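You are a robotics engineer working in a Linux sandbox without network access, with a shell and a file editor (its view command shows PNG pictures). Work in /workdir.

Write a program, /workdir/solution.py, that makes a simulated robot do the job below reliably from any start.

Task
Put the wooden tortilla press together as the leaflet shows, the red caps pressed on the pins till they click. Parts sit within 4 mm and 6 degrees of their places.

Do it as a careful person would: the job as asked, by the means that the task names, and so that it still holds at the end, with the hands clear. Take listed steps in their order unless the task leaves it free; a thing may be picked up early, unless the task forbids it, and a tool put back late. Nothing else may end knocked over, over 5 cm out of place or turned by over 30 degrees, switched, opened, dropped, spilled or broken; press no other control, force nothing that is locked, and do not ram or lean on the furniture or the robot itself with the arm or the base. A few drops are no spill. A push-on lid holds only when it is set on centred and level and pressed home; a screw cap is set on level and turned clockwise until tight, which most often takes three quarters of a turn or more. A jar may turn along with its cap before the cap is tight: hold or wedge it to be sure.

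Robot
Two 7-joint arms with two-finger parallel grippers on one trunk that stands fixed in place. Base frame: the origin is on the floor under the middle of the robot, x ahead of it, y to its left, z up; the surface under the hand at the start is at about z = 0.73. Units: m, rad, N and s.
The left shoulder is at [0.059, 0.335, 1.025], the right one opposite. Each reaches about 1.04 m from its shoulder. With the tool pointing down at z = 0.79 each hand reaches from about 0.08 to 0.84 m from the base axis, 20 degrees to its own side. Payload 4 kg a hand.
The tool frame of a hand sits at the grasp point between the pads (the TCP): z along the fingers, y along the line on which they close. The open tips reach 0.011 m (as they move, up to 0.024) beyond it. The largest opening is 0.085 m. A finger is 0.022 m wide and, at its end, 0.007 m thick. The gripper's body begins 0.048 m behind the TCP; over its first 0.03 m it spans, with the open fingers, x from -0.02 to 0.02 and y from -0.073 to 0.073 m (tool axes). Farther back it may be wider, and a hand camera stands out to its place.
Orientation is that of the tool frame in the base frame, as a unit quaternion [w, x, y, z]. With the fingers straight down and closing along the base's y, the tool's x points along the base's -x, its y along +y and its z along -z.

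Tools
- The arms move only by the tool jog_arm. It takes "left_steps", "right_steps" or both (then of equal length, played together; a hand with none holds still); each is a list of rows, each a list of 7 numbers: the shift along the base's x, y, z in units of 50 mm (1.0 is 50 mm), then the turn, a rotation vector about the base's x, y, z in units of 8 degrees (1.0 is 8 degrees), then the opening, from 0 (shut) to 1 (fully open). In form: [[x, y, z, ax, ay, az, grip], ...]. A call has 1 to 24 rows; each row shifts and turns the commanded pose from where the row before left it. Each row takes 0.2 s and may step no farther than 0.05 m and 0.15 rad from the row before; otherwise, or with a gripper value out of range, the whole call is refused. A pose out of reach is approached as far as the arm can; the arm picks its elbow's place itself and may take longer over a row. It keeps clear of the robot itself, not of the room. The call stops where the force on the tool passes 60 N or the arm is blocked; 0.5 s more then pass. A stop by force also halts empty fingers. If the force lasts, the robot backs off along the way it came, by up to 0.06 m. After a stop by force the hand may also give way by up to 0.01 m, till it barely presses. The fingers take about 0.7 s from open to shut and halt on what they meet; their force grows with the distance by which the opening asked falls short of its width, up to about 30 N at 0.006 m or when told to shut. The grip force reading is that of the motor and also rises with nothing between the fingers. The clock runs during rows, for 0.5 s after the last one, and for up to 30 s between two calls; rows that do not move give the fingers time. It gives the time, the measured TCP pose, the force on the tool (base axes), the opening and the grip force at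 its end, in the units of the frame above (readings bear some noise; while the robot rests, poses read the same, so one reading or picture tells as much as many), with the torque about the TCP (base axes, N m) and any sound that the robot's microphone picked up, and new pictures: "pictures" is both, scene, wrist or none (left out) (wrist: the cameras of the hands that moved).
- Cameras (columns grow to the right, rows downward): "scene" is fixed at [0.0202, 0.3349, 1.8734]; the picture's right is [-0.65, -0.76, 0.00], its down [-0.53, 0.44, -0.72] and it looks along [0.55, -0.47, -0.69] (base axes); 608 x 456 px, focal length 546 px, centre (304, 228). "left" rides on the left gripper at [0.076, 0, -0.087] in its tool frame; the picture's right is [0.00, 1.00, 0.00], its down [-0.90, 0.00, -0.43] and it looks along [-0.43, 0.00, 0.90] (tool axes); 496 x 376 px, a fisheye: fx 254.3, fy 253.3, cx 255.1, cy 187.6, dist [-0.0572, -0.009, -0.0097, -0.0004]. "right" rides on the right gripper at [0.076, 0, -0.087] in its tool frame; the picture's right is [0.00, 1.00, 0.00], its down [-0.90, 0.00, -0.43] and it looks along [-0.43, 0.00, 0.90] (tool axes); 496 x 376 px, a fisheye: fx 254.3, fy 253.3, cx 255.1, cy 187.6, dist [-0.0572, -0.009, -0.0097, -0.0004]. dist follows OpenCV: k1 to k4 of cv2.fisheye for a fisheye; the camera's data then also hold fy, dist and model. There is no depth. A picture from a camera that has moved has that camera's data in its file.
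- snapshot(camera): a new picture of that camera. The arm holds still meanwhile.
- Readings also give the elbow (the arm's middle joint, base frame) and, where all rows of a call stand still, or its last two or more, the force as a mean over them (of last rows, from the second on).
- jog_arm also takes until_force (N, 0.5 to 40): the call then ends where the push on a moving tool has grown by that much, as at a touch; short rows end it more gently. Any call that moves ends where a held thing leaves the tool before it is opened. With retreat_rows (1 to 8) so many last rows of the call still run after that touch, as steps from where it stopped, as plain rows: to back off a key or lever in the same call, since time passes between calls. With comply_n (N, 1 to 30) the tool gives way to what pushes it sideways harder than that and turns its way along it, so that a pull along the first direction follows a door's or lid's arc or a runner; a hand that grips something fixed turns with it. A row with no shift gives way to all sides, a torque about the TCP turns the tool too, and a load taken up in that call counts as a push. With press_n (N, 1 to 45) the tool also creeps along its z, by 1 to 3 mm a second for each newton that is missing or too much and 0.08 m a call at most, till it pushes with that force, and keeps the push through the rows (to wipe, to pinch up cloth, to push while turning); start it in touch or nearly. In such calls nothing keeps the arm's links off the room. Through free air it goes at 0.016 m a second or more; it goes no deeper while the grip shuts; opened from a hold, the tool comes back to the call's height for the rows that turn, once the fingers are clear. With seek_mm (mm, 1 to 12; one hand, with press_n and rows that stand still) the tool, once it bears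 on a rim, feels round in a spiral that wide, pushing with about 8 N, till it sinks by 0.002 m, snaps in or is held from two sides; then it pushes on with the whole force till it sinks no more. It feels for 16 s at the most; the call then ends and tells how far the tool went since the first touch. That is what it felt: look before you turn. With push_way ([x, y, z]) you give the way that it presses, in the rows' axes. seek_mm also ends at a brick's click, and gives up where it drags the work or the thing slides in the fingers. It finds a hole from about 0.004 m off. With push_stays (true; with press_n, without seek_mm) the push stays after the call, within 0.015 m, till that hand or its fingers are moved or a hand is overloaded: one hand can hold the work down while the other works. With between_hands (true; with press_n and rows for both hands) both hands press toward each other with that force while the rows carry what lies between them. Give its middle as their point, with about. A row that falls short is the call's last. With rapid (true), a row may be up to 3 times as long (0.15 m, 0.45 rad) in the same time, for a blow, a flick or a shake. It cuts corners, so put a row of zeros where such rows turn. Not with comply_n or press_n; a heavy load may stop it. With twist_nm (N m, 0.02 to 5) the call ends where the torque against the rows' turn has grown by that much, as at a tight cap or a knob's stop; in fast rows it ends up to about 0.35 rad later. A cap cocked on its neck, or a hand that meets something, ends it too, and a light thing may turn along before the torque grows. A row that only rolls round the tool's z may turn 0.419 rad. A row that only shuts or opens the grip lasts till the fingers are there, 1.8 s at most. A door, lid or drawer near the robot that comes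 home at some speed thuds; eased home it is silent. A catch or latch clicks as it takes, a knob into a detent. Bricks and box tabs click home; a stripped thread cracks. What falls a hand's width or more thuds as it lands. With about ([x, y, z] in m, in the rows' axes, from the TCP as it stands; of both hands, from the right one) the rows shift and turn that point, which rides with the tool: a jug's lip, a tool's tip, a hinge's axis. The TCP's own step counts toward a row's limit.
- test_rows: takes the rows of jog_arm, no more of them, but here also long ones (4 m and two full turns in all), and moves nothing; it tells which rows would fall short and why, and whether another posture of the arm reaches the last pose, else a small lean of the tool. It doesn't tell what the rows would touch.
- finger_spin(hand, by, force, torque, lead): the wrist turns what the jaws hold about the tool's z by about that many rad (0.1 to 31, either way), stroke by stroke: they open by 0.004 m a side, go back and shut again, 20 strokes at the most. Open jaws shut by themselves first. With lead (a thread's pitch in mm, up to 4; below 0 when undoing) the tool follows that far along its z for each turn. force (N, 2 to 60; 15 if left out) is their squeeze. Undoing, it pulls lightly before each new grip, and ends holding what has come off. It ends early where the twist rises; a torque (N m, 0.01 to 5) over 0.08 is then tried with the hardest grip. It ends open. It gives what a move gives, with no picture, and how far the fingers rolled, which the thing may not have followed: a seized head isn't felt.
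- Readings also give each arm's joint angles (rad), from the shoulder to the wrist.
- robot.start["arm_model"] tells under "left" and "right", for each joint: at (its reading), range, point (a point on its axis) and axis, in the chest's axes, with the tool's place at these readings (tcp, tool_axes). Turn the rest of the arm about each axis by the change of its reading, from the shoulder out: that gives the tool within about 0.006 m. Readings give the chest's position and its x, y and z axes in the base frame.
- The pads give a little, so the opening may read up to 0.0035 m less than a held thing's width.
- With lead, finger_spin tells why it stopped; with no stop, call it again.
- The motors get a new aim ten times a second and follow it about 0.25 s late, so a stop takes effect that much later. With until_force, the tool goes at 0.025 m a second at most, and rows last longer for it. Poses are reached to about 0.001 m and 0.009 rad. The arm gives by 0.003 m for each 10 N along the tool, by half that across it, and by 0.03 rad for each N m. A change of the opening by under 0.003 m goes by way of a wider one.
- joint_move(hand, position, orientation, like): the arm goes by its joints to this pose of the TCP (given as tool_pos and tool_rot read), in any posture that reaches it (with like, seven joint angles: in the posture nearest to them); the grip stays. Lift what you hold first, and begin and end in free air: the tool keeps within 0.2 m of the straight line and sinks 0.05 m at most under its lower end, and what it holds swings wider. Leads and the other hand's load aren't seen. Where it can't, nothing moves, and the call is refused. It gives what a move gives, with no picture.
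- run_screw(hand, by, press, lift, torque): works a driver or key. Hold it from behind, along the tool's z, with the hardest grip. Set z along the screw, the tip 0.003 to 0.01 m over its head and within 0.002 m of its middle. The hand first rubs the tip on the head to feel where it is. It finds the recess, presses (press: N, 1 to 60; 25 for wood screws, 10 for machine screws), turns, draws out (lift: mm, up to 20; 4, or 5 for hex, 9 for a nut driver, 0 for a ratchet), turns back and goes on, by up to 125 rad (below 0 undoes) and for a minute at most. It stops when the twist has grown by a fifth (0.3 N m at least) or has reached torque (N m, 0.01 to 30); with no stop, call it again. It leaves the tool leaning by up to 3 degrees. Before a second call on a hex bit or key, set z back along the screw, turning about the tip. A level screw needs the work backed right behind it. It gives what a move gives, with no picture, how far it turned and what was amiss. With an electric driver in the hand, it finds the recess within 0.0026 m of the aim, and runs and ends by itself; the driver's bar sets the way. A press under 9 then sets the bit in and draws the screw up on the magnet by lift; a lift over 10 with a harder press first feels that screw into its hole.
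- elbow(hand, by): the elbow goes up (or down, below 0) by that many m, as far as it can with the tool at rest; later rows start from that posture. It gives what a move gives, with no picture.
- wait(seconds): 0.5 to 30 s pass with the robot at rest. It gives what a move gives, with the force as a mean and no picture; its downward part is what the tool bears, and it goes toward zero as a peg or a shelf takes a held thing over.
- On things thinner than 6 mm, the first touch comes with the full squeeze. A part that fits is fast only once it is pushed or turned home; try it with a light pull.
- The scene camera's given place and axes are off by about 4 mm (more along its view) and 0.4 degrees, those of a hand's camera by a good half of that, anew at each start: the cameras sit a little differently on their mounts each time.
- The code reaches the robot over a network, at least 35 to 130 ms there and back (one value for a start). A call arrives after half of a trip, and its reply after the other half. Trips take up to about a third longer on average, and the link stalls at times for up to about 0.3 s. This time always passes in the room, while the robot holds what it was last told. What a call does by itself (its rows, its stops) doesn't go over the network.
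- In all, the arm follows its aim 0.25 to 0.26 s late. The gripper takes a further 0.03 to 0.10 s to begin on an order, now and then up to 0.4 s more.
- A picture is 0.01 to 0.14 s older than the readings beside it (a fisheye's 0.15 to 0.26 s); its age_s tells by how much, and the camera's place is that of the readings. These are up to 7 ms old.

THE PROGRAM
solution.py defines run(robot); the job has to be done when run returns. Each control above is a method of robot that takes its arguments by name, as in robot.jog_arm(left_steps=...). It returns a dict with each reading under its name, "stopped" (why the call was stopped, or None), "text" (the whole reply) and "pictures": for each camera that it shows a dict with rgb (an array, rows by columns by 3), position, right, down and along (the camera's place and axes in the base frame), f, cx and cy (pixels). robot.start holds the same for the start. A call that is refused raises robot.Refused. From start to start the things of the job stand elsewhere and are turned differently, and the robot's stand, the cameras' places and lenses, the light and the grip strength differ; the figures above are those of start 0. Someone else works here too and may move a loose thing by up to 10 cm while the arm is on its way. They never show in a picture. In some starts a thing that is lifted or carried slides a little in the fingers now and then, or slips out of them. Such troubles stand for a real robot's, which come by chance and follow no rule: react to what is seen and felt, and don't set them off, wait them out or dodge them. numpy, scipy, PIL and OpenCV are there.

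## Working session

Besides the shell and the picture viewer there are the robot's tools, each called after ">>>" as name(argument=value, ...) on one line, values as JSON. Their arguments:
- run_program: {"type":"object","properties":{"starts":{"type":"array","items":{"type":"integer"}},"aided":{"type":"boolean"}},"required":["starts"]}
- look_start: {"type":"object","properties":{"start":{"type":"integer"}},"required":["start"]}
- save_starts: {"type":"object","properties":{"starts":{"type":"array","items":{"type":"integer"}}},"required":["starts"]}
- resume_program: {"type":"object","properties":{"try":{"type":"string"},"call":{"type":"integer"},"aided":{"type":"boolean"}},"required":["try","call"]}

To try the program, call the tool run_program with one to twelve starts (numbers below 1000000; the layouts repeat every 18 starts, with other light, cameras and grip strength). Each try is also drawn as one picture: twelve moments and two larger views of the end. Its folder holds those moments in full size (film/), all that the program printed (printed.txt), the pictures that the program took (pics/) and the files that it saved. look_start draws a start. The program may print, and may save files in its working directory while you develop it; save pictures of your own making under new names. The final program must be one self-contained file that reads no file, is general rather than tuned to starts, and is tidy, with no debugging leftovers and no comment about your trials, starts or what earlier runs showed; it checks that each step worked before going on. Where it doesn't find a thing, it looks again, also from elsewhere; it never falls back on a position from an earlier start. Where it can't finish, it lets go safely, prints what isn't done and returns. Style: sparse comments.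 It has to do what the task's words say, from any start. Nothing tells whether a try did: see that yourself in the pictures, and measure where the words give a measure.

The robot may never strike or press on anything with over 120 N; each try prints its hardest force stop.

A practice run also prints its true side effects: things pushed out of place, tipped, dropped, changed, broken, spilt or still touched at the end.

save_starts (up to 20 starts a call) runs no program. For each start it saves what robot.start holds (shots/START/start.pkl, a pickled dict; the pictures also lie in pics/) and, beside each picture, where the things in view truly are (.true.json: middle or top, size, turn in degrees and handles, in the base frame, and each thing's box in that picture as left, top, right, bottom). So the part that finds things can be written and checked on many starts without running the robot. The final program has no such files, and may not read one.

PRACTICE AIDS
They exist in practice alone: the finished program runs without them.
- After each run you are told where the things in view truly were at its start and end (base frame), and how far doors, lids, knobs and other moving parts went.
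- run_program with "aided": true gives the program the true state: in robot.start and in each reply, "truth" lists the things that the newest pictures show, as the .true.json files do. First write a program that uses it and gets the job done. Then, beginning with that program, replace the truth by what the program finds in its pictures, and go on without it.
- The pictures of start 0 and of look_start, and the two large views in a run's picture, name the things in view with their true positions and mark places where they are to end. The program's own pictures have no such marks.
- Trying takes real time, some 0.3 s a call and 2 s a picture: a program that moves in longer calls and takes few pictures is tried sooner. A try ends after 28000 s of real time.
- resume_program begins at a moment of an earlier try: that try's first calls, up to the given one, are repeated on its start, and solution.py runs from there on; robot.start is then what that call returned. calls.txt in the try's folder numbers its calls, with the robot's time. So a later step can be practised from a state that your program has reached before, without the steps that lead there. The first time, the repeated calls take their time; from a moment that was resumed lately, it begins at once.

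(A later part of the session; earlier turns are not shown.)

```bash
cd /workdir; cat src/c_arm.py src/d_job.py src/e_run.py
```

```text
# ---------------------------------------------------------------- moving

UPPER, FORE, HAND = 420.8, 314.3, 309.5
DOWN = turn(X, 180)


def shoulder(hand):
    return np.array([60, 330 * SIDE[hand], 1025.0])


def posture(hand, T):
    """Joint angles, elbow and wrist that reach a tool pose with the elbow up; None if it is too far."""
    top, wrist = shoulder(hand), T[:3, 3] - HAND * T[:3, 2]
    span = norm(wrist - top)
    if not 250 < span < UPPER + FORE:
        return None
    way = (wrist - top) / span
    along = (UPPER ** 2 + span ** 2 - FORE ** 2) / (2 * span)
    elbow = top + along * way + np.sqrt(UPPER ** 2 - along ** 2) * unit(Z - way * way[2])
    R, q = np.eye(3), []
    for link in ((elbow - top) / UPPER, (wrist - elbow) / FORE, T[:3, 2]):
        x, y, z = link @ R
        a, b = np.arctan2(y, x), np.arccos(np.clip(z, -1, 1))
        ca, sa, cb, sb = np.cos(a), np.sin(a), np.cos(b), np.sin(b)
        R = R @ np.array([[ca * cb, -sa, ca * sb], [sa * cb, ca, sa * sb], [-sb, 0, cb]])
        q += [a, b]
    x, y, _ = -T[:3, 0] @ R
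    return np.array(q + [np.arctan2(y, x)]), elbow, wrist


def strain(hand, T):
    """How awkward a tool pose is; infinite if the arm cannot work there."""
    found = posture(hand, T)
    if found is None:
        return np.inf
    q = found[0]
    if not (0.45 < q[3] < 2.3 and 0.35 < q[5] < 1.92 and abs(q[6]) < 2.85 and abs(q[4]) < 1.9):
        return np.inf
    return 2 * max(0.8 - q[3], 0) + max(abs(q[6]) - 2.4, 0) + max(0.7 - q[5], 0) + (angle(T[:3, 2], -Z) / 45) ** 2


@lru_cache(None)
def hand_balls(width):
    """The hand with its camera and wrist as rows of (x, y, z, radius) in the tool frame."""
    solids = gripper(width).solids
    groups = ((Shape(solids[0:6:3]), 5, 0), (Shape(solids[1:6:3]), 10, 1), (Shape(solids[2:6:3] + solids[6:]), 22, 3))
    balls = [np.c_[P, np.full(len(P), r)] for shape, step, r in groups for P in shape.skins(step)]
    return np.concatenate(balls + [[(0, 0, -z, 48) for z in range(120, 340, 30)], [(72, 0, -105, 32), (55, 0, -140, 38)]])


def arm_shape(hand, T, width, elbow=None):
    wrist = T[:3, 3] - HAND * T[:3, 2]
    elbow = posture(hand, T)[1] if elbow is None else elbow
    bulk = Shape([rod(-90 * Z, -360 * Z, 58), box(30, 110, -35, 35, -175, -80)])
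    return (gripper(width) + bulk).at(T) + Shape([rod(shoulder(hand), elbow, 65), rod(elbow, wrist, 62)])


def between(A, B, long_way=False):
    """The poses from A to B as a function of the share done, and the way's length in full rows."""
    def parts(T):
        axis = np.cross(-Z, T[:3, 2])
        lean = unit(axis) * angle(-Z, T[:3, 2])
        x = T[:3, 0] @ twist(np.r_[0, 0, 0, lean])[:3, :3]
        return np.r_[T[:3, 3], lean[:2], np.degrees(np.arctan2(x[1], x[0]))]

    a = parts(A)
    d = parts(B) - a
    d[5] = (d[5] + 180) % 360 - 180
    d[5] -= 360 * np.sign(d[5]) * long_way

    def pose_at(s):
        v = a + s * d
        return twist(np.r_[v[:5], 0]) @ turn(Z, v[5]) @ DOWN

    return pose_at, max(norm(d[:3]) / 45, norm(d[3:]) / 6.5)


class Arms:
    def __init__(self, robot):
        self.robot, self.now, self.heard = robot, robot.start, ''
        self.aim = {h: self.pose(h) for h in SIDE}
        self.grip = {h: min(self.width(h), 85) for h in SIDE}
        self.load = dict.fromkeys(SIDE)
        self.nominal = {h: inv(self.pose(h)) @ self.camera(robot.start['pictures'][h]) for h in SIDE}
        self.mounts = dict(self.nominal)

    @staticmethod
    def camera(picture):
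        R = np.array([picture['right'], picture['down'], picture['along']]).T
        return frame(1000 * np.array(picture['position']), Rotation.from_matrix(R).as_matrix())

    def pose(self, hand):
        w, x, y, z = self.now[hand + '_tool_rot']
        return frame(1000 * np.array(self.now[hand + '_tool_pos']), Rotation.from_quat([x, y, z, w]).as_matrix())

    def width(self, hand):
        return int(np.clip(round(1000 * self.now[hand + '_grip_width']), 0, 85))

    def force(self, hand):
        return np.array(self.now[hand + '_wrist_force'])

    def elbow(self, hand):
        return 1000 * np.array(self.now[hand + '_elbow'])

    def shape(self, hand):
        return arm_shape(hand, self.pose(hand), self.width(hand), self.elbow(hand))

    def view(self, hand, picture=None):
        picture = picture or self.robot.snapshot(camera=hand)['pictures'][hand]
        tool = frame(self.pose(hand)[:3, 3], self.camera(picture)[:3, :3] @ self.nominal[hand][:3, :3].T)
        fingers = gripper(self.width(hand)).at(tool) + self.shape(OTHER[hand])
        return View(picture, hand, tool, self.mounts, fingers)

    def play(self, hand, poses, touch=None):
        """Runs up to 24 poses as rows. True if a touch of that many newtons ended them."""
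        rows, last = [], self.aim[hand]
        for T in poses:
            rows.append([*map(float, (T[:3, 3] - last[:3, 3]) / 50), *map(float, untwist(T @ inv(last))[3:] / 8),
                         self.grip[hand] / 85])
            last = T
        guard = {'until_force': touch} if touch else {}
        try:
            self.now = self.robot.jog_arm(**{hand + '_steps': rows}, pictures='none', **guard)
        except self.robot.Refused as why:
            raise Trouble(f'a move was refused: {why}')
        self.heard += ' '.join(line for line in self.now['text'].split('\n') if line.startswith('heard'))
        stopped, error = self.now['stopped'] or '', untwist(inv(last) @ self.pose(hand))
        astray = norm(error[:3]) > 8 or norm(error[3:]) > 4
        # The arm sags a little under a load; going on from near the measured pose makes up for it.
        self.aim[hand] = last @ twist(error * (1 if stopped or astray else 0.6))
        if self.load[hand] and ('left the tool' in stopped or self.width(hand) < self.load[hand] - 5):
            raise Trouble('it slipped out of the fingers')
        if touch and 'as much as was asked' in stopped:
            return True
        if stopped or astray:
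            raise Trouble(f'the {hand} arm was held up: {stopped}')
        return False

    def set_grip(self, hand, width):
        self.grip[hand] = width
        if width:
            self.load[hand] = None
        self.play(hand, [self.aim[hand]] * 3)

    def glide(self, hand, goal, long_way=False):
        """A smooth move in free air; long turns are split so that the elbow can be put back up."""
        pose_at, length = between(self.aim[hand], goal, long_way)
        pieces = int(length / 13) + 1
        s = np.linspace(0, 1, int(1.5 * length / pieces) + 4)[1:]
        for k in range(pieces):
            self.play(hand, [pose_at((k + t) / pieces) for t in s * s * (3 - 2 * s)])
            best = posture(hand, self.pose(hand))
            if best and norm(best[1] - self.elbow(hand)) > 70:
                self.now = self.robot.elbow(hand=hand, by=0.2)

    def settle(self, hand, goal, tries=2):
        for _ in range(tries):
            error = untwist(inv(goal) @ self.pose(hand))
            if norm(error[:3]) < 0.7 and norm(error[3:]) < 0.35:
                return
            self.glide(hand, goal)

    def creep(self, hand, goal, touch, stride=100):
        """A slow straight move, corrected after every stride, that ends at a touch."""
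        pose_at, _ = between(self.aim[hand], goal)
        length = norm(goal[:3, 3] - self.aim[hand][:3, 3])
        pieces = int(length / stride) + 1
        rows = min(int(length / pieces / 4) + 2, 24)
        for k in range(pieces):
            leg, _ = between(self.aim[hand], pose_at((k + 1) / pieces))
            if self.play(hand, [leg((i + 1) / rows) for i in range(rows)], touch):
                return True
        return False


# ---------------------------------------------------------------- the work place

ANYWHERE = np.array([[280, -480], [920, 660]])
LOOK_FROM = {'base': 300, 'lid': 260, 'lever': 290, 'saddle': 200, 'pin': 200, 'cap': 190}
PARTS = ('base', 'lid', 'lever', 'saddle', 'cap 1', 'cap 2', 'pin 1', 'pin 2')


def cradle(x0, x1, inner, outer, top):
    return [box(x0, x1, s * inner, s * outer, -20, top) for s in (-1, 1)]


RESTS = {'cap': Shape(cradle(5, 19, 11.5, 15.5, -4)),
         'pin': Shape(cradle(-22.5, -17.5, 11.5, 15.5, -4) + cradle(4.5, 12.5, 4.5, 8.5, -1) + cradle(54, 62, 4.5, 8.5, -1))}


def kind_of(name):
    return name.split()[0]


def model_of(name):
    return MODELS[kind_of(name)]


def leeway(name, flat=False):
    """How far a fit may move a part; with flat, only as it would slide on what it lies on."""
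    spin = np.degrees(8 / np.ptp(model_of(name).skin[:, 0]))
    return (3, 3, 0.1, 0.03, 0.03, spin) if flat else (3, 3, 3, 0.7 * spin, 0.7 * spin, spin)


def upright(name, T):
    """The same pose, with the symmetric parts rolled so that their z is as far up as it can be."""
    if kind_of(name) in ('pin', 'cap'):
        y = unit(np.cross(Z + 1e-6 * X, T[:3, 0]))
        return frame(T[:3, 3], np.c_[T[:3, 0], y, np.cross(T[:3, 0], y)])
    return T @ turn(X, 180) if kind_of(name) in ('saddle', 'lever') and T[2, 2] < 0 else T


def convincing(fit):
    return fit.count >= 20 and fit.edges > 0.55 and fit.colour > 0.35


class Bench:
    """Knows where the parts are, finds them again, and moves the hands among them."""

    def __init__(self, robot):
        self.arms = Arms(robot)
        self.at, self.joined, self.rests, self.busy = {}, set(), {}, set()
        self.floor, self.bounds = 742.0, np.array([0, -480, 480.0])

    def middle(self, name):
        return apply(self.at[name], model_of(name).middle)

    def parts(self, *without):
        return sum((model_of(n).shape.at(T) for n, T in self.at.items() if n not in without), Shape())

    def obstacles(self, *without):
        return sum(self.rests.values(), self.parts(*without))

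    def note(self, name, T):
        if name == 'base' and name in self.at:
            for n in self.joined:
                self.at[n] = T @ inv(self.at[name]) @ self.at[n]
        self.at[name] = upright(name, T)
        self.allow(self.middle(name))
        self.allow(apply(T, model_of(name).skin).max(0) - (55, 100, 0))

    def allow(self, p):
        """The hands keep near the parts: the leaflet, a wall and a counter stand round about."""
        far, right, left = self.bounds
        self.bounds = np.array([max(far, p[0] + 115), min(right, p[1] - 250), max(left, p[1] + 200)])

    def room(self, hand, T, width, around, load=None):
        """The least gap between the arm (and the points of its load) and everything else."""
        found = posture(hand, T)
        if found is None:
            return -np.inf
        balls = hand_balls(width)
        links = np.r_[np.linspace(shoulder(hand), found[1], 6)[2:], np.linspace(found[1], found[2], 6)[1:]]
        P = np.r_[links, apply(T, balls[:, :3] if load is None else np.r_[balls[:, :3], load])]
        r = np.zeros(len(P))
        r[:len(links) + len(balls)] = np.r_[np.full(len(links), 50), balls[:, 3]]
        far, right, left = self.bounds
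        height = P[:, 2] - self.floor
        gap = np.min([height, far + 0.45 * height + 3 * np.maximum(height - 270, 0) - P[:, 0] + 30,
                      P[:, 1] - right + 30, left + 30 - P[:, 1]], 0)
        return (np.minimum(gap, around.distances(P).min(1, initial=1e3)) - r).min()

    def route(self, hand, goal, around, load, margin):
        """The lowest clear way to a pose, as a list of (pose, turn the long way)."""
        start, width = self.arms.aim[hand], self.arms.width(hand)
        ends = [min(margin, self.room(hand, T, width, around, load) - 2) for T in (start, goal)]

        def lifted(T, z, back):
            T = shift(max(z - T[2, 3], 0) * Z + back * unit((shoulder(hand) - T[:3, 3]) * (1, 1, 0))) @ T
            out = T[:3, 3] - HAND * T[:3, 2] - shoulder(hand)
            return shift(-unit(out) * max(norm(out) - 708, 0)) @ T

        def clear(A, B, long_way, need):
            pose_at, length = between(A, B, long_way)
            poses = [pose_at(s) for s in np.linspace(0, 1, int(1.5 * length) + 3)]
            postures = [posture(hand, T) for T in poses]
            if None in postures:
                return False
            q = np.array([p[0] for p in postures])
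            return (np.abs(np.diff(q, axis=0)).max() < 1.5 and q[:, 5].max() < 2
                    and all(self.room(hand, T, width, around, load) >= need for T in poses[1:-1]))

        if clear(start, goal, False, min(ends) if between(start, goal)[1] < 2 else margin):
            return [(goal, False)]
        low = min(start[2, 3], goal[2, 3])
        for back, rise in itertools.product((0, 130, 260), (0, 20, 40, 65, 95, 130, 180, 250)):
            A, B = lifted(start, low + rise, back), lifted(goal, low + rise, back)
            for long_way in (False, True):
                if clear(A, B, long_way, margin) and clear(start, A, False, ends[0]) and clear(B, goal, False, ends[1]):
                    return [(A, False), (B, long_way), (goal, False)]
        return None

    def way(self, hand, goal, held=None, hold=None):
        load = None if held is None else apply(hold, model_of(held).skin)
        around = self.obstacles(held) + self.arms.shape(OTHER[hand])
        return self.route(hand, goal, around, load, 25 if held is None else 10)

    def travel(self, hand, goal, held=None, hold=None):
        legs = self.way(hand, goal, held, hold)
        if legs is None and OTHER[hand] not in self.busy:
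            self.park(OTHER[hand])
            legs = self.way(hand, goal, held, hold)
        if legs is None:
            raise Trouble(f'the {hand} hand has no clear way')
        for T, long_way in legs:
            if between(self.arms.aim[hand], T, long_way)[1] > 0.04:
                self.arms.glide(hand, T, long_way)

    def park(self, hand):
        spot = shift(400, 330 * SIDE[hand], 1030)
        now = self.arms.aim[hand]
        options = [spot @ turn(Z, a) @ DOWN for a in range(-120, 121, 30)]
        self.busy.add(hand)
        try:
            self.travel(hand, min(options, key=lambda T: angle(T[:3, 0], now[:3, 0])))
        finally:
            self.busy.discard(hand)

    def make_room(self, hand, poses, width):
        other = OTHER[hand]
        if other not in self.busy and min(self.room(hand, T, width, self.arms.shape(other)) for T in poses) < 25:
            self.park(other)

    def vantage(self, points, distance, hands=SIDE, wish=None, screen=Shape(), keep_off=Shape()):
        """The best (hand, pose) from which to see the points. wish(direction to the eye, pose) adds a cost."""
        target, options = points.mean(0), []
        self.allow(target - 60 * X)
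        sight = unit(CAMERA[:3, :3] @ (0, -0.2, 1))
        leans = [np.zeros(3)] + [a * turn(Z, b)[:3, 0] for a in (18, 36, 52) for b in range(0, 360, 45)]
        for lean, spin in itertools.product(leans, range(0, 360, 30)):
            T = twist(np.r_[0, 0, 0, lean]) @ turn(Z, spin) @ DOWN
            back = -T[:3, :3] @ sight
            T[:3, 3] = target + distance * back - T[:3, :3] @ CAMERA[:3, 3]
            for hand in hands:
                cost = 0.5 * strain(hand, T)
                if cost < np.inf and hand not in self.busy:
                    now = self.arms.aim[hand]
                    roll = abs(posture(hand, T)[0][6] - SIDE[hand] * self.arms.now[hand + '_joint angles'][6])
                    cost += 0.25 * roll + norm(T[:3, 3] - now[:3, 3]) / 600 + (wish(back, T) if wish else 0)
                    options.append((cost, hand, T))
        best = (np.inf, None, None)
        for cost, hand, T in sorted(options, key=lambda o: o[0]):
            if cost > best[0]:
                break
            around = self.obstacles() + keep_off + (self.arms.shape(OTHER[hand]) if OTHER[hand] in self.busy else Shape())
            cost += 4 * screen.hides(points, apply(T, CAMERA[:3, 3])).mean()
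            if cost < best[0] and self.room(hand, T, self.arms.width(hand), around) > 28:
                best = (cost, hand, T)
        return best[1:]

    def look(self, points, distance, **wishes):
        for farther in (1, 1.25, 1.6):
            hand, T = self.vantage(points, distance * farther, **wishes)
            if hand:
                self.make_room(hand, [T], self.arms.width(hand))
                self.travel(hand, T)
                return self.arms.view(hand)
        raise Trouble('no camera can get a view')

    def look_round(self, points, distance, count=2, seen=(), screen=Shape()):
        """Views of the points from clearly different sides."""
        views = list(seen)
        for _ in range(count):
            sides = [v.eye - points.mean(0) for v in views]
            jitter = unit(rng.normal(size=3))
            views.append(self.look(points, distance, screen=screen, wish=lambda back, T: 0.3 * back @ jitter + sum(
                max(50 - angle(back, s), 0) / 12 for s in sides)))
        return views

    def look_at(self, name, count=2, seen=()):
        points = apply(self.at[name], model_of(name).filling[:24])
        return self.look_round(points, LOOK_FROM[kind_of(name)], count, seen, self.parts(name, *self.riders(name)))

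    def riders(self, name):
        return self.joined if name == 'base' else ()

    def fit(self, name, views, T=None, flat=False):
        T = self.at[name] if T is None else T
        others = self.parts(name, *self.riders(name))
        for n in self.riders(name):
            others += model_of(n).shape.at(T @ inv(self.at[name]) @ self.at[n])
        fit = Fit(model_of(name), T, views, others, leeway(name, flat))
        log('fit', name, fit, flat)  #D
        return fit

    def search(self, name, views, near=None, rise=0):
        """The most convincing pose of a part anywhere in the views, or near a place; else None."""
        known = [(model_of(n), T) for n, T in self.at.items() if n != name and n not in self.riders(name)]
        others = self.parts(name, *self.riders(name))

        def within(P):
            ok = ((P[:, :2] > ANYWHERE[0]) & (P[:, :2] < ANYWHERE[1])).all(1)
            return ok if near is None else ok & (norm(P[:, :2] - near[:2], axis=1) < 170)

        def free(T):
            return (others.distances(apply(T, model_of(name).filling)).min(1, initial=1e3) < -2).mean() < 0.1

        poses = guesses(kind_of(name), views, known, self.floor, within, rise, 'lid' not in self.joined)
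        fits = [self.fit(name, views, T) for T in poses if free(T)]
        fits = [f for f in fits if f.count >= 20 and free(f.pose)]
        if not fits:
            return None
        best = max(fits, key=lambda f: f.edges + 0.4 * f.colour)
        best = max(best, self.fit(name, views, best.pose), key=lambda f: f.edges)
        log('search', name, best, len(fits))  #D
        return best.pose if best.edges > 0.42 and best.colour > 0.35 else None

    def scan(self):
        """Pairs of views of the table, patch by patch."""
        for x, y in ((600, -180), (600, 60), (600, 320), (430, -220), (430, 250), (720, -260), (720, 250)):
            place = np.array([x, y, self.floor])
            try:
                yield self.look_round(place[None], 330), place
            except Trouble:
                continue

    def confirm(self, name, views=None):
        """Looks at a part where it is thought to be and, failing that, round about in the same views."""
        for _ in range(3):
            views = views or self.look_at(name)
            fit = self.fit(name, views)
            if convincing(fit) and min(fit.each) > 0.35:
                self.note(name, fit.pose)
                return views
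            T = self.search(name, views, self.middle(name), 0 if name == 'base' else 90)
            if T is None and len(views) < 3:
                views = self.look_round(self.middle(name)[None], 340, 2)
                T = self.search(name, views, self.middle(name), 0 if name == 'base' else 90)
            if T is None:
                return None
            self.note(name, T)
            views = None
        return None

    def locate(self, name, views=None):
        """Finds a part's pose from two fresh views, searching the whole table if need be."""
        if name in self.at and (views := self.confirm(name, views)):
            return views
        for seen, place in self.scan():
            T = self.search(name, seen, place, 0 if name == 'base' else 60)
            if T is not None:
                self.note(name, T)
                if views := self.confirm(name):
                    return views
        if name != 'base':
            self.at.pop(name, None)
        raise Trouble(f'the {kind_of(name)} is nowhere to be seen')

    def survey(self):
        """Finds the base, calibrates both cameras on it, and gets a first idea of the other parts."""
        arms = self.arms
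        first = [arms.view(h, arms.robot.start['pictures'][h]) for h in SIDE]
        for views in itertools.chain([first], (seen for seen, _ in self.scan())):
            T = self.search('base', views)
            if T is not None:
                break
        else:
            raise Trouble('the base is nowhere to be seen')
        self.note('base', T)
        for _ in range(3):
            views = [self.circle(h, a) for h in SIDE for a in -SIDE[h] * np.array([160, 80, 0, -80])]
            T = self.search('base', views[-3:], self.middle('base'))
            if T is not None:
                self.note('base', T)
            self.note('base', calibrate(views, self.at['base'], Shape(), arms.mounts, arms.nominal))
            fit = self.fit('base', views)
            log('mounts', {h: untwist(inv(CAMERA) @ arms.mounts[h]).round(2).tolist() for h in SIDE})  #D
            if min(fit.each) > 0.5:
                break
            arms.mounts.update(arms.nominal)
        else:
            raise Trouble('the cameras do not agree on the base')
        self.floor = float(self.at['base'][2, 3])
        for name in PARTS[1:]:
            colour, known = model_of(name).colour, [(model_of(n), T) for n, T in self.at.items()]
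            hints = [v for v in first + views if colour != 'steel' or v.hand == 'right']
            T = self.search(name, hints[::2] if len(hints) > 6 else hints)
            if T is not None:
                self.note(name, T)

    def circle(self, hand, side):
        """A slanting view of the base with the camera on the given side of the hand."""
        out = turn(Z, side)[:3, 0]
        return self.look(self.middle('base')[None], 300, hands=[hand], wish=lambda back, T: (
            angle(T[:3, 0] * (1, 1, 0), out) / 25 + angle(back, Z + 0.7 * out) / 15))


def run(robot):
    b = Bench(robot)
    b.survey()
    for name in PARTS:
        try:
            b.locate(name)
            log('located', name, b.at[name])
        except Trouble as e:
            log('trouble', e)
```

```bash
cd /workdir; cat dev/build.sh dev/devlog.py dev/lib.py; ls dev runs
```

```text
#!/bin/bash
# build.sh dev|final
cd /workdir/src
if [ "$1" = final ]; then cat ?_*.py | grep -v '#D$' > ../solution.py; else cat ?_*.py ../dev/devlog.py > ../solution.py; fi
python -m py_compile ../solution.py && wc -l ../solution.py; rm -rf ../__pycache__


# ---- development wrapper
import pickle as _pk, time as _tm
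_STATE = {'truth': None, 'n': 0, 't': 0}
_LOG = None


def _truth(name, T):
    k = name.split()[0]
    c = apply(T, np.array({'base': (0, 0, 55), 'lid': (27, 0, 23), 'saddle': (0, 0, 0), 'lever': (116.5, 0, 0), 'pin': (26, 0, 0), 'cap': (12, 0, 0)}[k], float))
    yaw = np.degrees(np.arctan2(T[1, 0], T[0, 0]))
    s = f'({c[0]:.1f},{c[1]:.1f},{c[2]:.1f}) yaw {yaw:.1f} pitch {np.degrees(np.arcsin(T[2, 0])):.1f} roll {np.degrees(np.arcsin(T[2, 1])):.1f}'
    L = [t for t in _STATE['truth'] or [] if t['name'].split()[-1] == k]
    if L:
        t = min(L, key=lambda t: norm(np.array(t['centre']) * 1e3 - c))
        d = c - np.array(t['centre']) * 1e3
        s += f' ERR({d[0]:.1f},{d[1]:.1f},{d[2]:.1f})'
        if k not in ('pin', 'cap'):
            s += f" {(yaw - t['yaw']) % 180 - 90:.1f} tilt {t['tilt']}"
    return s


def log(tag, *a):
    global _LOG
    if _LOG is None:
        _LOG = open('log.txt', 'w')
    out = []
    for v in a:
        if isinstance(v, Fit):
            v = f"n{v.count} e{v.edges:.2f} c{v.colour:.2f} each{np.round(v.each, 2).tolist()} " + _truth(a[0], v.pose)
        elif isinstance(v, np.ndarray) and v.shape == (4, 4):
            v = _truth(a[0], v) if isinstance(a[0], str) and a[0].split()[0] in MODELS else np.round(untwist(v), 1).tolist()
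        elif isinstance(v, (np.ndarray, float)):
            v = np.round(v, 1).tolist()
        out.append(str(v))
    print(f"{_STATE['n']} {_STATE['t']:.0f}s {tag}", *out, file=_LOG, flush=True)


class _Rec:
    def __init__(self, robot):
        self._r, self.start, self.Refused = robot, robot.start, robot.Refused
        self._f = open('rec.pkl', 'wb')
        self._keep('start', {}, robot.start)

    def _keep(self, name, kw, r):
        _STATE['truth'] = r.get('truth') or _STATE['truth']
        _STATE['t'] = r.get('time', _STATE['t'])
        q = dict(r)
        q['pictures'] = {c: dict(p, rgb=cv2.imencode('.png', p['rgb'])[1]) for c, p in r.get('pictures', {}).items()}
        _pk.dump((name, kw, q), self._f)
        self._f.flush()

    def __getattr__(self, name):
        def call(**kw):
            r = getattr(self._r, name)(**kw)
            _STATE['n'] += 1
            self._keep(name, kw, r)
            if r.get('stopped') or 'heard' in r.get('text', ''):
                log('!', name, (r.get('stopped') or '')[:90], [l for l in r['text'].split('\n') if l.startswith('heard')])
            return r
        return call


_run = run


def run(robot):
    t0 = _tm.time()
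    try:
        _run(_Rec(robot))
    finally:
        log('end', f'real {_tm.time() - t0:.0f}s cpu {_tm.process_time():.0f}s')
import sys,glob,pickle,json,numpy as np,cv2,time
def source(upto='z'):
    return ''.join(open(f).read() for f in sorted(glob.glob('/workdir/src/?_*.py')) if f.split('/')[-1][0]<=upto)
def load(g,upto='z'):
    open('/tmp/cat.py','w').write(source(upto)); exec(compile(source(upto),'/tmp/cat.py','exec'),g)
def mont(ims,cols,path='/workdir/pics/m0.png'):
    h=max(i.shape[0] for i in ims); w=max(i.shape[1] for i in ims); rows=-(-len(ims)//cols); M=np.zeros((rows*h,cols*w,3),np.uint8)
    for k,i in enumerate(ims):
        if i.ndim==2: i=np.dstack([i]*3)
        M[k//cols*h:k//cols*h+i.shape[0],k%cols*w:k%cols*w+i.shape[1]]=i
    cv2.imwrite(path,M[...,::-1])
def rzm(a):
    a=np.radians(a); return np.array([[np.cos(a),-np.sin(a),0],[np.sin(a),np.cos(a),0],[0,0,1]])
def tpose(t,by=0):
    n=t['name'].split()[-1]; T=np.eye(4); a=by-90 if n in('pin','cap') else t['yaw']+90; T[:3,:3]=rzm(a)
    T[:3,3]=np.array(t['centre'])*1e3-T[:3,:3]@{'base':(0,0,55),'lid':(27,0,23),'saddle':(0,0,0),'lever':(116.5,0,0),'pin':(26,0,0),'cap':(12,0,0)}[n]; return n,T
KINDS=('base','lid','saddle','lever','pin','cap')
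def shot(s):
    st=pickle.load(open(f'/workdir/shots/{s}/start.pkl','rb')); L=[]
    for c in('scene','left','right'):
        for t in json.load(open(f'/workdir/shots/{s}/pics/000_{c}.true.json'))['things']:
            if not any(t['centre']==u['centre'] for u in L): L.append(t)
    by=([t['yaw']+90 for t in L if 'board' in t['name']]+[0])[0]
    return st,[tpose(t,by) for t in L if t['name'].split()[-1] in KINDS]
def draw(g,v,items,sc=2,others=None,im=None):
    if im is None: im=cv2.resize(v.lens['rgb'],None,fx=sc,fy=sc,interpolation=cv2.INTER_CUBIC)
    for k,T,*c in items:
        P,n=v.visible(g['MODELS'][k],T,others); uv=v.project(g['apply'](T,P))
        for u in uv: cv2.circle(im,(int((u[0]+.5)*sc),int((u[1]+.5)*sc)),0,c[0] if c else (0,255,0),2 if sc>=2 else 1)
    return im
def oldview(g,p,mounts,tp=None,width=None):
    A=np.array([p['right'],p['down'],p['along']]).T; tool=g['frame'](np.array(p['tp'] if tp is None else tp)*1e3,A@g['CAMERA'][:3,:3].T)
    return g['View'](p,p['hand'],tool,mounts,g['gripper'](round((p['width'] if width is None else width)*1e3)).at(tool))
def err(g,k,T,T0):
    m=g['MODELS'][k].middle; d=g['apply'](T,m)-g['apply'](T0,m); a=g['angle'](T[:3,0],T0[:3,0])
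    if k=='saddle': a=min(a,180-a)
    return d,a
dev:
build.sh
c1.pkl
c1.py
c2.py
c2fix.pkl
c2free.pkl
c3.py
c4.py
c5.pkl
c5.py
c6.py
c7.py
calfit.py
cam.py
devlog.py
e1.py
e2.py
e3.py
e4.py
e5.py
e6.py
e7.py
e8.py
ecommon.py
lib.py
mk.sh
mont.py
orth.py
sheet.py
t1.py
t2.py
xlib.py

runs:
002_start7
003_start0
004_start13
005_start12
006_start12
007_start12
008_start12
009_start12
010_start12
010_start30
010_start31
010_start48
010_start49
010_start66
011_start1
011_start11
```

```bash
cd /workdir; ls runs/011_start1 runs/010_start12 pics shots | head -100; cat dev/e8.py | head -150; cat dev/xlib.py | head -120
```

```text
pics:
m0.png
m1.png
m2.png

runs/010_start12:
calls.txt
film
film.png
pics
pics.pkl
printed.txt
solution.py

runs/011_start1:
calls.txt
film
film.png
log.txt
pics
printed.txt
rec.pkl
solution.py

shots:
0
1
10
11
12
13
14
15
16
17
2
3
4
5
6
7
8
9
def run(robot):
    x=X(robot); x.quiet=True
    def things():
        D={}
        for t in x.last['truth']:
            n=t['name'].split()[-1]
            if n in('base','lid','pin','cap','saddle','lever','board'): D.setdefault(n,[]).append(t)
        return D
    seen={}
    def watch(tag,skip=None):
        for n,L in things().items():
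            for t in L:
                c=np.array(t['centre']); old=seen.setdefault(n,[])
                if n!=skip and old and len(old)>=(2 if n in('pin','cap') else 1) and min(np.linalg.norm(c-o) for o in old)>.004: print('MOVED',tag,x.last['time'],n,old,c,t['yaw'],t['tilt'])
            seen[n]=[np.array(t['centre']) for t in L]
    watch('start'); by=things()['board'][0]['yaw']+90
    x.go('left',[.4,.33,1.04],tool(-90)); x.go('right',[.4,-.33,1.04],tool(90)); watch('park')
    for n,h in(('lid','left'),('pin','right'),('cap','right'),('saddle','left'),('lever','right')):
        def grasp():
            t=min(things()[n],key=lambda t:t['centre'][0]); c=np.array(t['centre']); a=t['yaw']+90
            if n=='pin': R=tool(by-90); return c+rz(by)@[0,.030,.014],R
            if n=='cap': R=tool(by-90,-20); return c+rz(by)@[0,-.002,-.0015]-.024*R[:,2],R
            d={'lid':[-.018,0,.0215],'saddle':[0,0,.018],'lever':[-.004,0,.018]}[n]
            return c+rz(a)@d,tool((a+90)%180-90)
        if n not in things(): print('no',n); continue
        for k in range(2):
            g,R=grasp()
            if x.go(h,g+.13*UP,R,g=.55 if n not in('pin','cap') else .4) is None: break
            watch('hover '+n); x.go(h,g+.04*UP,R,step=.02); watch('low '+n)
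            if np.linalg.norm(grasp()[0]-g)<.003: break
        else: continue
        if x.go(h,g,R,until_force=8) is None: continue
        watch('at '+n); x.jog(**{h+'_steps':[[0]*7]*3}); x.grip[h]=0
        def rel():
            p,Rm=x.pose(h); t=min(things()[n],key=lambda t:np.linalg.norm(t['centre']-p)); return (np.array(t['centre'])-p)*1e3,t
        r0,t0=rel(); T0=x.last['time']; out=[]; lost=False
        s=SIDE[h]
        for d in [[0,0,.03]]*4+[[-.04,0,0]]*3+[[.04,0,0]]*3+[[0,0,-.05]]*2:
            x.jog(**{h+'_steps':[[float(v) for v in np.r_[np.array(d)/3/.05,0,0,0,0]]]*3}); r,t=rel(); watch('carry '+n,n)
            if np.linalg.norm(r-r0)>1.6 or abs(t['tilt']-t0['tilt'])>1: out.append(f"[{x.last['time']-T0:.1f}s h{(x.pose(h)[0][2]-g[2])*1e3:.0f} d{(r-r0).round()} tilt {t['tilt']} w{x.last[h+'_grip_width']}]"); r0,t0=r,t
            if x.last[h+'_grip_width']<.015 or x.last['stopped']: lost=True; break
        print(n,'LOST' if lost else 'ok',*out)
        if lost:
            x.last=robot.wait(seconds=3); print('  lies',rel()[1]); x.snap(h,'lost '+n)
        else:
            x.go(h,g-.002*UP,R,until_force=3); x.jog(**{h+'_steps':[[0]*6+[.5]]*3}); x.grip[h]=.5
        x.go(h,g+.14*UP,R); watch('left '+n,n); x.go(h,[.4,.33*s,1.04],R)
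    x.save()
import numpy as np, pickle
from scipy.spatial.transform import Rotation as Rot
def rz(a): return Rot.from_euler('z',a,degrees=True).as_matrix()
def ry(a): return Rot.from_euler('y',a,degrees=True).as_matrix()
def rx(a): return Rot.from_euler('x',a,degrees=True).as_matrix()
def qm(q): return Rot.from_quat([q[1],q[2],q[3],q[0]]).as_matrix()
def mq(R):
    q=Rot.from_matrix(R).as_quat(); return [float(q[3]),float(q[0]),float(q[1]),float(q[2])]
FLIP=np.diag([1.,-1.,-1.])
CAM=np.array([0.076,0,-0.087])
CAMR=np.array([[0,1,0],[-0.9019,0,-0.432],[-0.432,0,0.9019]])
SIDE={'left':1,'right':-1}
def tool(phi,pitch=0,roll=0):
    "camera side at azimuth phi; pitch>0: fingers point toward the camera side"
    return rz(phi)@rx(roll)@ry(-pitch)@FLIP
def ik(h,p,R,sw=0.):
    S=np.array([0.06,0.33*SIDE[h],1.025]); W=p-0.3095*R[:,2]; d=W-S; L=np.linalg.norm(d); a,b=0.4208,0.3143
    if L>a+b: return None
    u=d/L; up=np.array([0,0,1.])-u*u[2]; up/=np.linalg.norm(up); out=np.cross(up,u)*SIDE[h]
    c=(a*a+L*L-b*b)/(2*L); E=S+u*c+np.sqrt(a*a-c*c)*(up*np.cos(sw)+out*np.sin(sw))
    e=(E-S)/a; f=(W-E)/b
    q1=np.arctan2(e[1],e[0]); q2=np.arccos(e[2]); M=rz(np.degrees(q1))@ry(np.degrees(q2)); g=M.T@f
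    q3=np.arctan2(g[1],g[0]); q4=np.arccos(g[2]); M=M@rz(np.degrees(q3))@ry(np.degrees(q4)); g=M.T@R[:,2]
    q5=np.arctan2(g[1],g[0]); q6=np.arccos(g[2]); M=M@rz(np.degrees(q5))@ry(np.degrees(q6)); g=-M.T@R[:,0]
    q7=np.arctan2(g[1],g[0]); s=SIDE[h]
    return np.array([-s*q1,q2,s*q3,q4,s*q5,q6,s*q7])
def swivel(h,p,R,E):
    S=np.array([0.06,0.33*SIDE[h],1.025]); W=p-0.3095*R[:,2]; d=W-S; u=d/np.linalg.norm(d)
    up=np.array([0,0,1.])-u*u[2]; up/=np.linalg.norm(up); out=np.cross(up,u)*SIDE[h]
    return np.arctan2((E-S)@out,(E-S)@up)
def split(h,p,R):
    z=R[:,2]; ax=np.cross([0,0,-1.],z); s=np.linalg.norm(ax); t=ax/(s+1e-12)*np.arctan2(s,-z[2])
    x=Rot.from_rotvec(-t).apply(R[:,0]); phi=np.arctan2(x[1],x[0])
    W=p-0.3095*z; al=np.arctan2(W[1]-0.33*SIDE[h],W[0]-0.06)-0.2*SIDE[h]
    return np.r_[p,t[:2],al+(phi-al+np.pi)%(2*np.pi)-np.pi]
def join(v):
    return v[:3],Rot.from_rotvec([v[3],v[4],0]).as_matrix()@rz(np.degrees(v[5]))@FLIP
class X:
    def __init__(s,robot):
        s.r=robot; s.last=robot.start; s.grip={h:min(1,s.last[h+'_grip_width']/0.085) for h in('left','right')}; s.pics=[]; s.quiet=False
    def pose(s,h): return np.array(s.last[h+'_tool_pos']),qm(s.last[h+'_tool_rot'])
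    def truth(s,cam='scene'):
        return s.r.snapshot(camera=cam)['truth']
    def jog(s,**kw):
        s.last=s.r.jog_arm(**{'pictures':'none',**kw})
        if s.last['stopped']: print('STOP',s.last['stopped'])
        extra=[l for l in s.last['text'].split('\n') if not l.startswith(('left_','right_','time','chest','left joints','right joints'))]
        if extra: print('   #',extra)
        return s.last
    def show(s,h,p=None,R=None):
        pp,RR=s.pose(h); L=s.last
        e='' if p is None else f'err {((pp-p)*1000).round(1)} {np.degrees(Rot.from_matrix(RR@R.T).as_rotvec()).round(1)}'
        print(h[0],pp.round(4),e,'F',L[h+'_wrist_force'],'T',L[h+'_wrist_torque'],'w',L[h+'_grip_width'],L[h+'_grasp_force'],'sw',round(np.degrees(swivel(h,pp,RR,np.array(L[h+'_elbow'])))),'q',np.round(L[h+'_joint angles'][3:],1),'t',L['time'])
    def go(s,h,p=None,R=None,g=None,step=0.04,rstep=0.13,hold=2,fine=False,**kw):
        p0,R0=s.pose(h)
        p=p0 if p is None else np.array(p,float); R=R0 if R is None else R
        if g is not None: s.grip[h]=g
        q=ik(h,p,R,0.3)
        if q is None or q[3]<0.25 or q[5]>2.0 or abs(q[6])>3.0:
            print('UNREACHABLE',h,p,q); return None
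        a,b=split(h,p0,R0),split(h,p,R)
        n=max(1,int(np.ceil(max(np.linalg.norm((b-a)[:3])/step,np.linalg.norm((b-a)[3:])/rstep))))
        P=[join(a+(b-a)*k/n) for k in range(n+1)]
        rows=[[float(v) for v in np.r_[(B[0]-A[0])/0.05,Rot.from_matrix(B[1]@A[1].T).as_rotvec()/np.radians(8),s.grip[h]]] for A,B in zip(P,P[1:])]
        rows+=[[0,0,0,0,0,0,float(s.grip[h])]]*hold
        while rows:
            s.jog(**{h+'_steps':rows[:24]},**kw); rows=rows[24:]
            if s.last['stopped']: break
        if fine and not s.last['stopped']: return s.go(h,p,R)
        if not s.quiet: s.show(h,p,R)
        return s.last
    def rel(s,h,d,n=1,hold=0,g=None,w=(0,0,0),**kw):
        if g is not None: s.grip[h]=g
        rows=[[float(v) for v in np.r_[np.array(d)/n/0.05,np.array(w)/n/8,s.grip[h]]]]*n+[[0,0,0,0,0,0,float(s.grip[h])]]*hold
        s.jog(**{h+'_steps':rows},**kw); s.show(h); return s.last
    def setgrip(s,h,g): return s.rel(h,[0,0,0],g=g,hold=2)
    def snap(s,h,tag=''):
        r=s.r.snapshot(camera=h); p=dict(r['pictures'][h]); p.update(hand=h,tag=tag,truth=r.get('truth'))
        if h!='scene':
            p['tp'],p['tR']=s.pose(h); p['width']=s.last[h+'_grip_width']
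        p['all']={k:(s.pose(k),s.last[k+'_grip_width']) for k in SIDE}
        s.pics.append(p); return p
    def save(s): pickle.dump(s.pics,open('pics.pkl','wb'))
    def look(s,h,target,dist,R,tag=''):
        if s.go(h,np.array(target)-R@CAMR[2]*dist-R@CAM,R) is None: return
        return s.snap(h,tag)
```

View /workdir/start0/pics/000_scene.png

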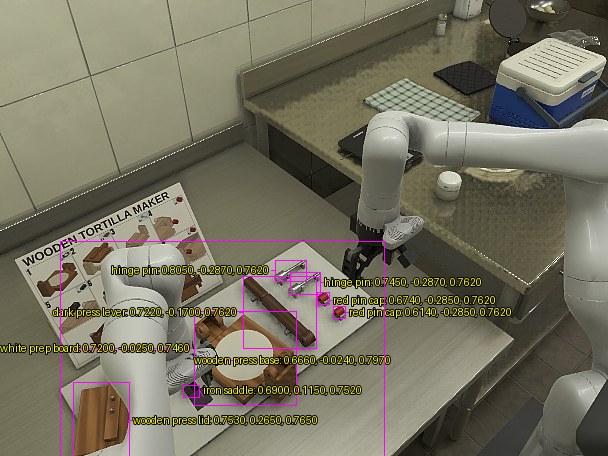

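```bash
cd /workdir; cat dev/e6.py; echo ------; cat dev/e7.py; echo; cat runs/009_start12/printed.txt | cut -c1-260 | tail -60
```

```text
def run(robot):
    x=X(robot); x.grip['right']=0
    B=fr(606.0,62.2,742,-0.9); h='right'
    x.setgrip(h,.42); R=x.pose(h)[1]; x.rel(h,-R[:,2]*.08,4,2); tr(x,h)
    R=tool(-90,-20); c=np.array([.5624,-.196-.002,.762-.0015]); g=c-.024*R[:,2]
    x.go(h,[.58,-.15,.92],R); x.go(h,g+.05*UP,R,g=.4); x.snap(h,'precap'); x.go(h,g,R,until_force=6); x.rel(h,[0,0,0],2); x.snap(h,'precap')
    x.setgrip(h,0); x.snap(h,'capheld'); x.rel(h,[0,0,.06],4,2); tr(x,h)
    Rl=tool(90-.9,-20); cl=at(B,115,54+10.3,45.2-3.8); gl=cl-.024*Rl[:,2]
    x.go('left',gl+[0,.02,.08],Rl,g=0); x.go('left',gl+[0,.02,0],Rl); tr(x,'left')
    x.rel('left',B[1]@[0,-.02,0],8,2,until_force=3); tr(x,'left')
    R=tool(-90.9,-20,0); t=at(B,115,-46-12-6-2,45.2-1.5)-.024*R[:,2]
    x.go(h,t+[0,-.02,.1],R); x.go(h,t,R); tr(x,h)
    for k in range(9):
        r=x.rel(h,B[1]@[0,.003,0],2,2); x.show('left')
        if k%2==0: tr(x,h)
        if abs(r['right_wrist_force'][1])>25: break
    tr(x,h)
    x.save()
------
def run(robot):
    x=X(robot); h='right'; rng=np.random.default_rng(0)
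    x.go(h,[.6,-.1,.95],tool(-90,-20))
    c=x.pose(h)[0].copy(); t0=c.copy()
    def mv(ds,**kw):
        x.jog(right_steps=[[float(v) for v in np.r_[d/.05,0,0,0,1]] for d in ds],**kw)
    def err(t): return ((x.pose(h)[0]-t)*1e3).round(1)
    for k in range(15):
        t=t0+rng.uniform(-1,1,3)*[.07,.07,.04]; d=t-c; L=np.linalg.norm(d); m=k%5
        if m==0: n=int(L/.04)+1; ds=[d/n]*n
        if m==1: n=int(L/.02)+4; s=np.linspace(0,1,n+1); s=1-(1-s)**2.5 if L<.05 else 10*s**3-15*s**4+6*s**5; ds=np.diff(s)[:,None]*d
        if m==2: n=int(L/.04)+1; ds=[d/n]*n+[d*0]*8
        if m==3: n=int(L/.04)+1; ds=[d*(1-.012/L)/n]*n+[d*.002/L]*6
        if m==4: n=int(L/.04)+1; ds=[d/n]*n+[np.eye(3)[i]*s*.002 for i,s in((0,1),(1,1),(2,1),(0,-1),(1,-1),(2,-1))]
        mv(ds); c=t.copy(); out=[f'{m} dir {(d/L).round(1)} e {err(t)}']
        x.last=robot.wait(seconds=1); out.append(f'wait {err(t)}')
        for j in range(3):
            e=(x.pose(h)[0]-t)*(.5 if k>=7 else 1); mv([-e]); c=c-e; out.append(f'corr {err(t)}')
        print(*out,'off',((c-t)*1e3).round(1))
    print(x.last['text'])
    for ph in(-170,0,90,170):
        R=tool(ph); p=np.array([.55,-.15,.95]); q=ik(h,p,R,0.1)
        try:
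            x.last=robot.joint_move(hand=h,position=[float(v) for v in p],orientation=mq(R),like=[float(v) for v in q]); x.show(h,p,R); print(q.round(2),x.last['right_joint angles'],x.last['text'].split('\n')[:2])
        except robot.Refused as e: print('REF',e)
    x.last=robot.elbow(hand=h,by=-.05); x.show(h,p,R)
    x.last=robot.elbow(hand=h,by=.1); x.show(h,p,R)
    print(robot.test_rows(right_steps=[[4,6,0,0,0,0,1],[4,2,-2,0,0,0,1]])['text'])
    print(robot.test_rows(right_steps=[[0,8,0,0,0,0,1]]))

r [ 0.5993 -0.1004  0.948 ] err [-0.7 -0.4 -2. ] [-0.1  0.  -0.2] F [-0.1, -0.1, -0.1] T [0.04, 0.0, 0.0] w 0.0852 0.0 sw 1 q [ 1.3 -0.4  1.1 -1.6] t 8.9
0 dir [ 0.4 -0.6 -0.7] e [ 0.1 -1.   0.5] wait [ 0.2 -1.   0.2] corr [0.1 0.7 0.2] corr [0.2 0.6 0. ] corr [ 0.3 -0.8 -0.2] off [-0.6 -0.4 -0.5]
1 dir [-0.6  0.6  0.5] e [-0.5 -0.6  0.3] wait [-0.3 -0.8  0.1] corr [ 0.2 -0.1 -0.1] corr [ 0.3 -0.1 -0. ] corr [-0.1  0.6 -0. ] off [-0.2  0.9  0.1]
2 dir [ 0.9 -0.1 -0.3] e [-0.2 -0.4 -1.4] wait [-0.2 -0.4 -1.5] corr [ 0.7 -0.   1.3] corr [-0.5 -0.7 -0.2] corr [ 0.2  1.  -0.3] off [0.1 1.2 0.4]
3 dir [ 0.7  0.2 -0.7] e [-0.  -0.8 -0.8] wait [-0.  -0.8 -0.4] corr [ 0.6 -0.1 -0.4] corr [-0.1  0.7  0.7] corr [-0.8  0.1  0.8] off [-0.5  0.3  0.2]
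4 dir [-0.1 -0.9  0.5] e [-0.1 -0.3 -0.1] wait [-0.1 -0.2  0. ] corr [-0.2 -0.2  0. ] corr [ 0.5  0.7 -0.1] corr [-0.2 -0.4  0. ] off [-0.1 -0.3  0. ]
0 dir [-0.6  0.8 -0.1] e [ 0.6 -0.  -1.5] wait [ 1.8  0.4 -1.7] corr [-0.7 -0.1  0.4] corr [ 0.1 -0.7  0.7] corr [-0.4 -0.   0.3] off [-1.2  0.5  0.7]
1 dir [ 0.2 -0.8 -0.5] e [-0.9 -0.1 -0.7] wait [-0.8  0.2 -0.2] corr [ 0.5 -0.2 -0.2] corr [ 0.1 -0.8 -0.2] corr [0.4 1.  0.1] off [0.1 0.7 0.5]
2 dir [-0.4  0.5  0.8] e [-0.9  0.   0.4] wait [-0.9  0.   0.5] corr [-0.9  0.1  0.5] corr [ 0.6 -0.3 -0.7] corr [ 0.6 -0.2 -0.3] off [ 0.6  0.1 -0.2]
3 dir [ 0.8 -0.5  0.3] e [-0.8 -0.7  0.1] wait [-0.9 -0.4  0.3] corr [ 0.7 -0.9  0.6] corr [-0.1  0.2 -1. ] corr [ 0.5 -0.9  0.4] off [0.1 0.6 0. ]
4 dir [ 0.7  0.6 -0.4] e [-0.6 -0.5  0.3] wait [-0.5 -0.5  0.1] corr [-0.5 -0.5 -0. ] corr [-0.   0.9 -0.5] corr [0.8 0.1 0.7] off [0.5 0.  0.3]
0 dir [-0.6 -0.6 -0.6] e [ 0.1 -1.8 -1. ] wait [ 0.2 -2.3 -0.9] corr [ 0.5 -0.6 -0.3] corr [ 0.   0.5 -0.3] corr [-0.2  0.2  0.9] off [-0.4  1.3  0.8]
1 dir [0.2 0.8 0.6] e [ 0.4 -0.8  0.3] wait [ 0.4 -0.9  0.4] corr [ 0.4 -0.9  0.4] corr [-0.2  0.2 -0.6] corr [-0.1  0.1 -0.3] off [-0.3  0.9 -0.1]
2 dir [-0.4  0.6  0.6] e [-0.3  0.1 -1.1] wait [-0.3  0.1 -1.1] corr [-0.5  0.2 -0.3] corr [ 0.6 -0.7  0.2] corr [ 0.5 -0.5 -0. ] off [0.1 0.2 0.6]
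3 dir [-0.3 -0.6 -0.7] e [-0.5 -1.5  1.4] wait [-0.5 -1.4  1.1] corr [ 0.  -0.3 -0.6] corr [-0.2 -0.1 -0.2] corr [0.7 0.6 1.2] off [ 0.3  0.9 -0.1]
4 dir [ 0.7 -0.7  0.1] e [ 0.8 -1.6 -0.1] wait [ 0.8 -1.5 -0.1] corr [-0.2 -0.5  0.7] corr [ 0.1 -0.3 -0.2] corr [-0.  -0.4 -0.2] off [-0.3  1.2 -0.2]
time: 97.2
left_tool_pos: [0.5119, 0.1823, 1.018]
left_tool_rot: [0.0, 0.0, 1.0, 0.0]
left_wrist_force: [-1.1, -0.4, -0.4]
left_wrist_torque: [0.01, 0.02, 0.01]
left_grip_width: 0.0852
left_grasp_force: 0.1
left_joint angles: [-0.204, 0.567, -0.885, 1.391, 0.436, 1.386, 2.459]
left_elbow: [0.2759, 0.3819, 1.3841]
right_tool_pos: [0.6125, -0.1235, 0.9391]
right_tool_rot: [0.123, -0.696, 0.697, 0.124]
right_wrist_force: [0.2, 0.3, 0.2]
right_wrist_torque: [-0.04, 0.01, -0.03]
right_grip_width: 0.0852
right_grasp_force: 0.1
right_joint angles: [0.199, 0.696, 0.04, 1.258, -0.407, 1.159, -1.581]
right_elbow: [0.3256, -0.2855, 1.3477]
right joints allow a turn about the tool's z of: [1.745, -5.585]
chest position: [0.0001, -0.0001, 1.0247]
chest axes: [[1.0, 0.0, 0.0], [0.0, 1.0, 0.0], [0.0, 0.0, 1.0]]
r [ 0.5499 -0.1496  0.9502] err [-0.1  0.4  0.2] [ 0.2 -0.1 -0.1] F [0.1, -0.7, 0.6] T [0.0, -0.01, 0.01] w 0.0852 0.1 sw 8 q [1.4 0.1 1.2 2.9] t 110.8
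[ 0.25  0.58 -0.17  1.37  0.1   1.19  2.89] [0.239, 0.588, -0.185, 1.372, 0.106, 1.189, 2.88] ['time: 110.8', 'left_tool_pos: [0.5119, 0.1823, 1.018]']
r [ 0.55   -0.1503  0.9497] err [ 0.  -0.3 -0.3] [0.2 0.  0.3] F [0.2, 0.0, -1.1] T [-0.01, 0.02, -0.02] w 0.0852 0.1 sw 6 q [ 1.4  0.1  1.2 -0.4] t 121.0
[ 0.25  0.58 -0.17  1.37  0.1   1.19 -0.43] [0.271, 0.586, -0.131, 1.372, 0.075, 1.189, -0.401] ['time: 121.0', 'left_tool_pos: [0.5119, 0.1823, 1.0179]']
r [ 0.5504 -0.15    0.9504] err [0.4 0.  0.4] [-0.  -0.2  0.2] F [-1.3, -1.1, 0.6] T [0.01, 0.01, -0.01] w 0.0852 0.0 sw 7 q [1.4 0.1 1.2 1.1] t 126.3
[ 0.25  0.58 -0.17  1.37  0.1   1.19  1.14] [0.243, 0.588, -0.183, 1.37, 0.11, 1.19, 1.138] ['time: 126.3', 'left_tool_pos: [0.5119, 0.1823, 1.018]']
r [ 0.5501 -0.1497  0.9502] err [0.1 0.3 0.2] [ 0.1  0.1 -0.1] F [0.0, -1.0, 0.0] T [0.02, -0.03, 0.0] w 0.0852 0.1 sw 8 q [1.4 0.1 1.2 2.5] t 131.0
[ 0.25  0.58 -0.17  1.37  0.1   1.19  2.54] [0.241, 0.59, -0.185, 1.368, 0.108, 1.194, 2.531] ['time: 131.0', 'left_tool_pos: [0.5119, 0.1823, 1.0179]']
r [ 0.5501 -0.1497  0.9499] err [ 0.1  0.3 -0.1] [ 0.1  0.1 -0.1] F [1.5, -0.2, -0.4] T [-0.01, -0.06, -0.02] w 0.0852 0.0 sw 41 q [1.3 0.6 1.3 2.1] t 133.4
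r [ 0.5499 -0.1496  0.9502] err [-0.1  0.4  0.2] [ 0.1  0.1 -0.1] F [-0.6, 0.4, 0.0] T [-0.01, 0.03, -0.02] w 0.0852 0.0 sw 12 q [1.4 0.2 1.2 2.5] t 135.5
right hand would fall short: row 1, 2 (row 1: joint 4 at its end (1 is at the shoulder); short by 0.157 m and 0.0 rad; no clear posture reaches the last pose from here)
{'stopped': None, 'text': 'right hand would fall short: row 1 (row 1: the arm would meet the other arm; short by 0.157 m and 0.0 rad; no clear posture reaches the last pose from here)', 'right hand would fall short': 'row 1 (row 1: the arm would meet the other
```

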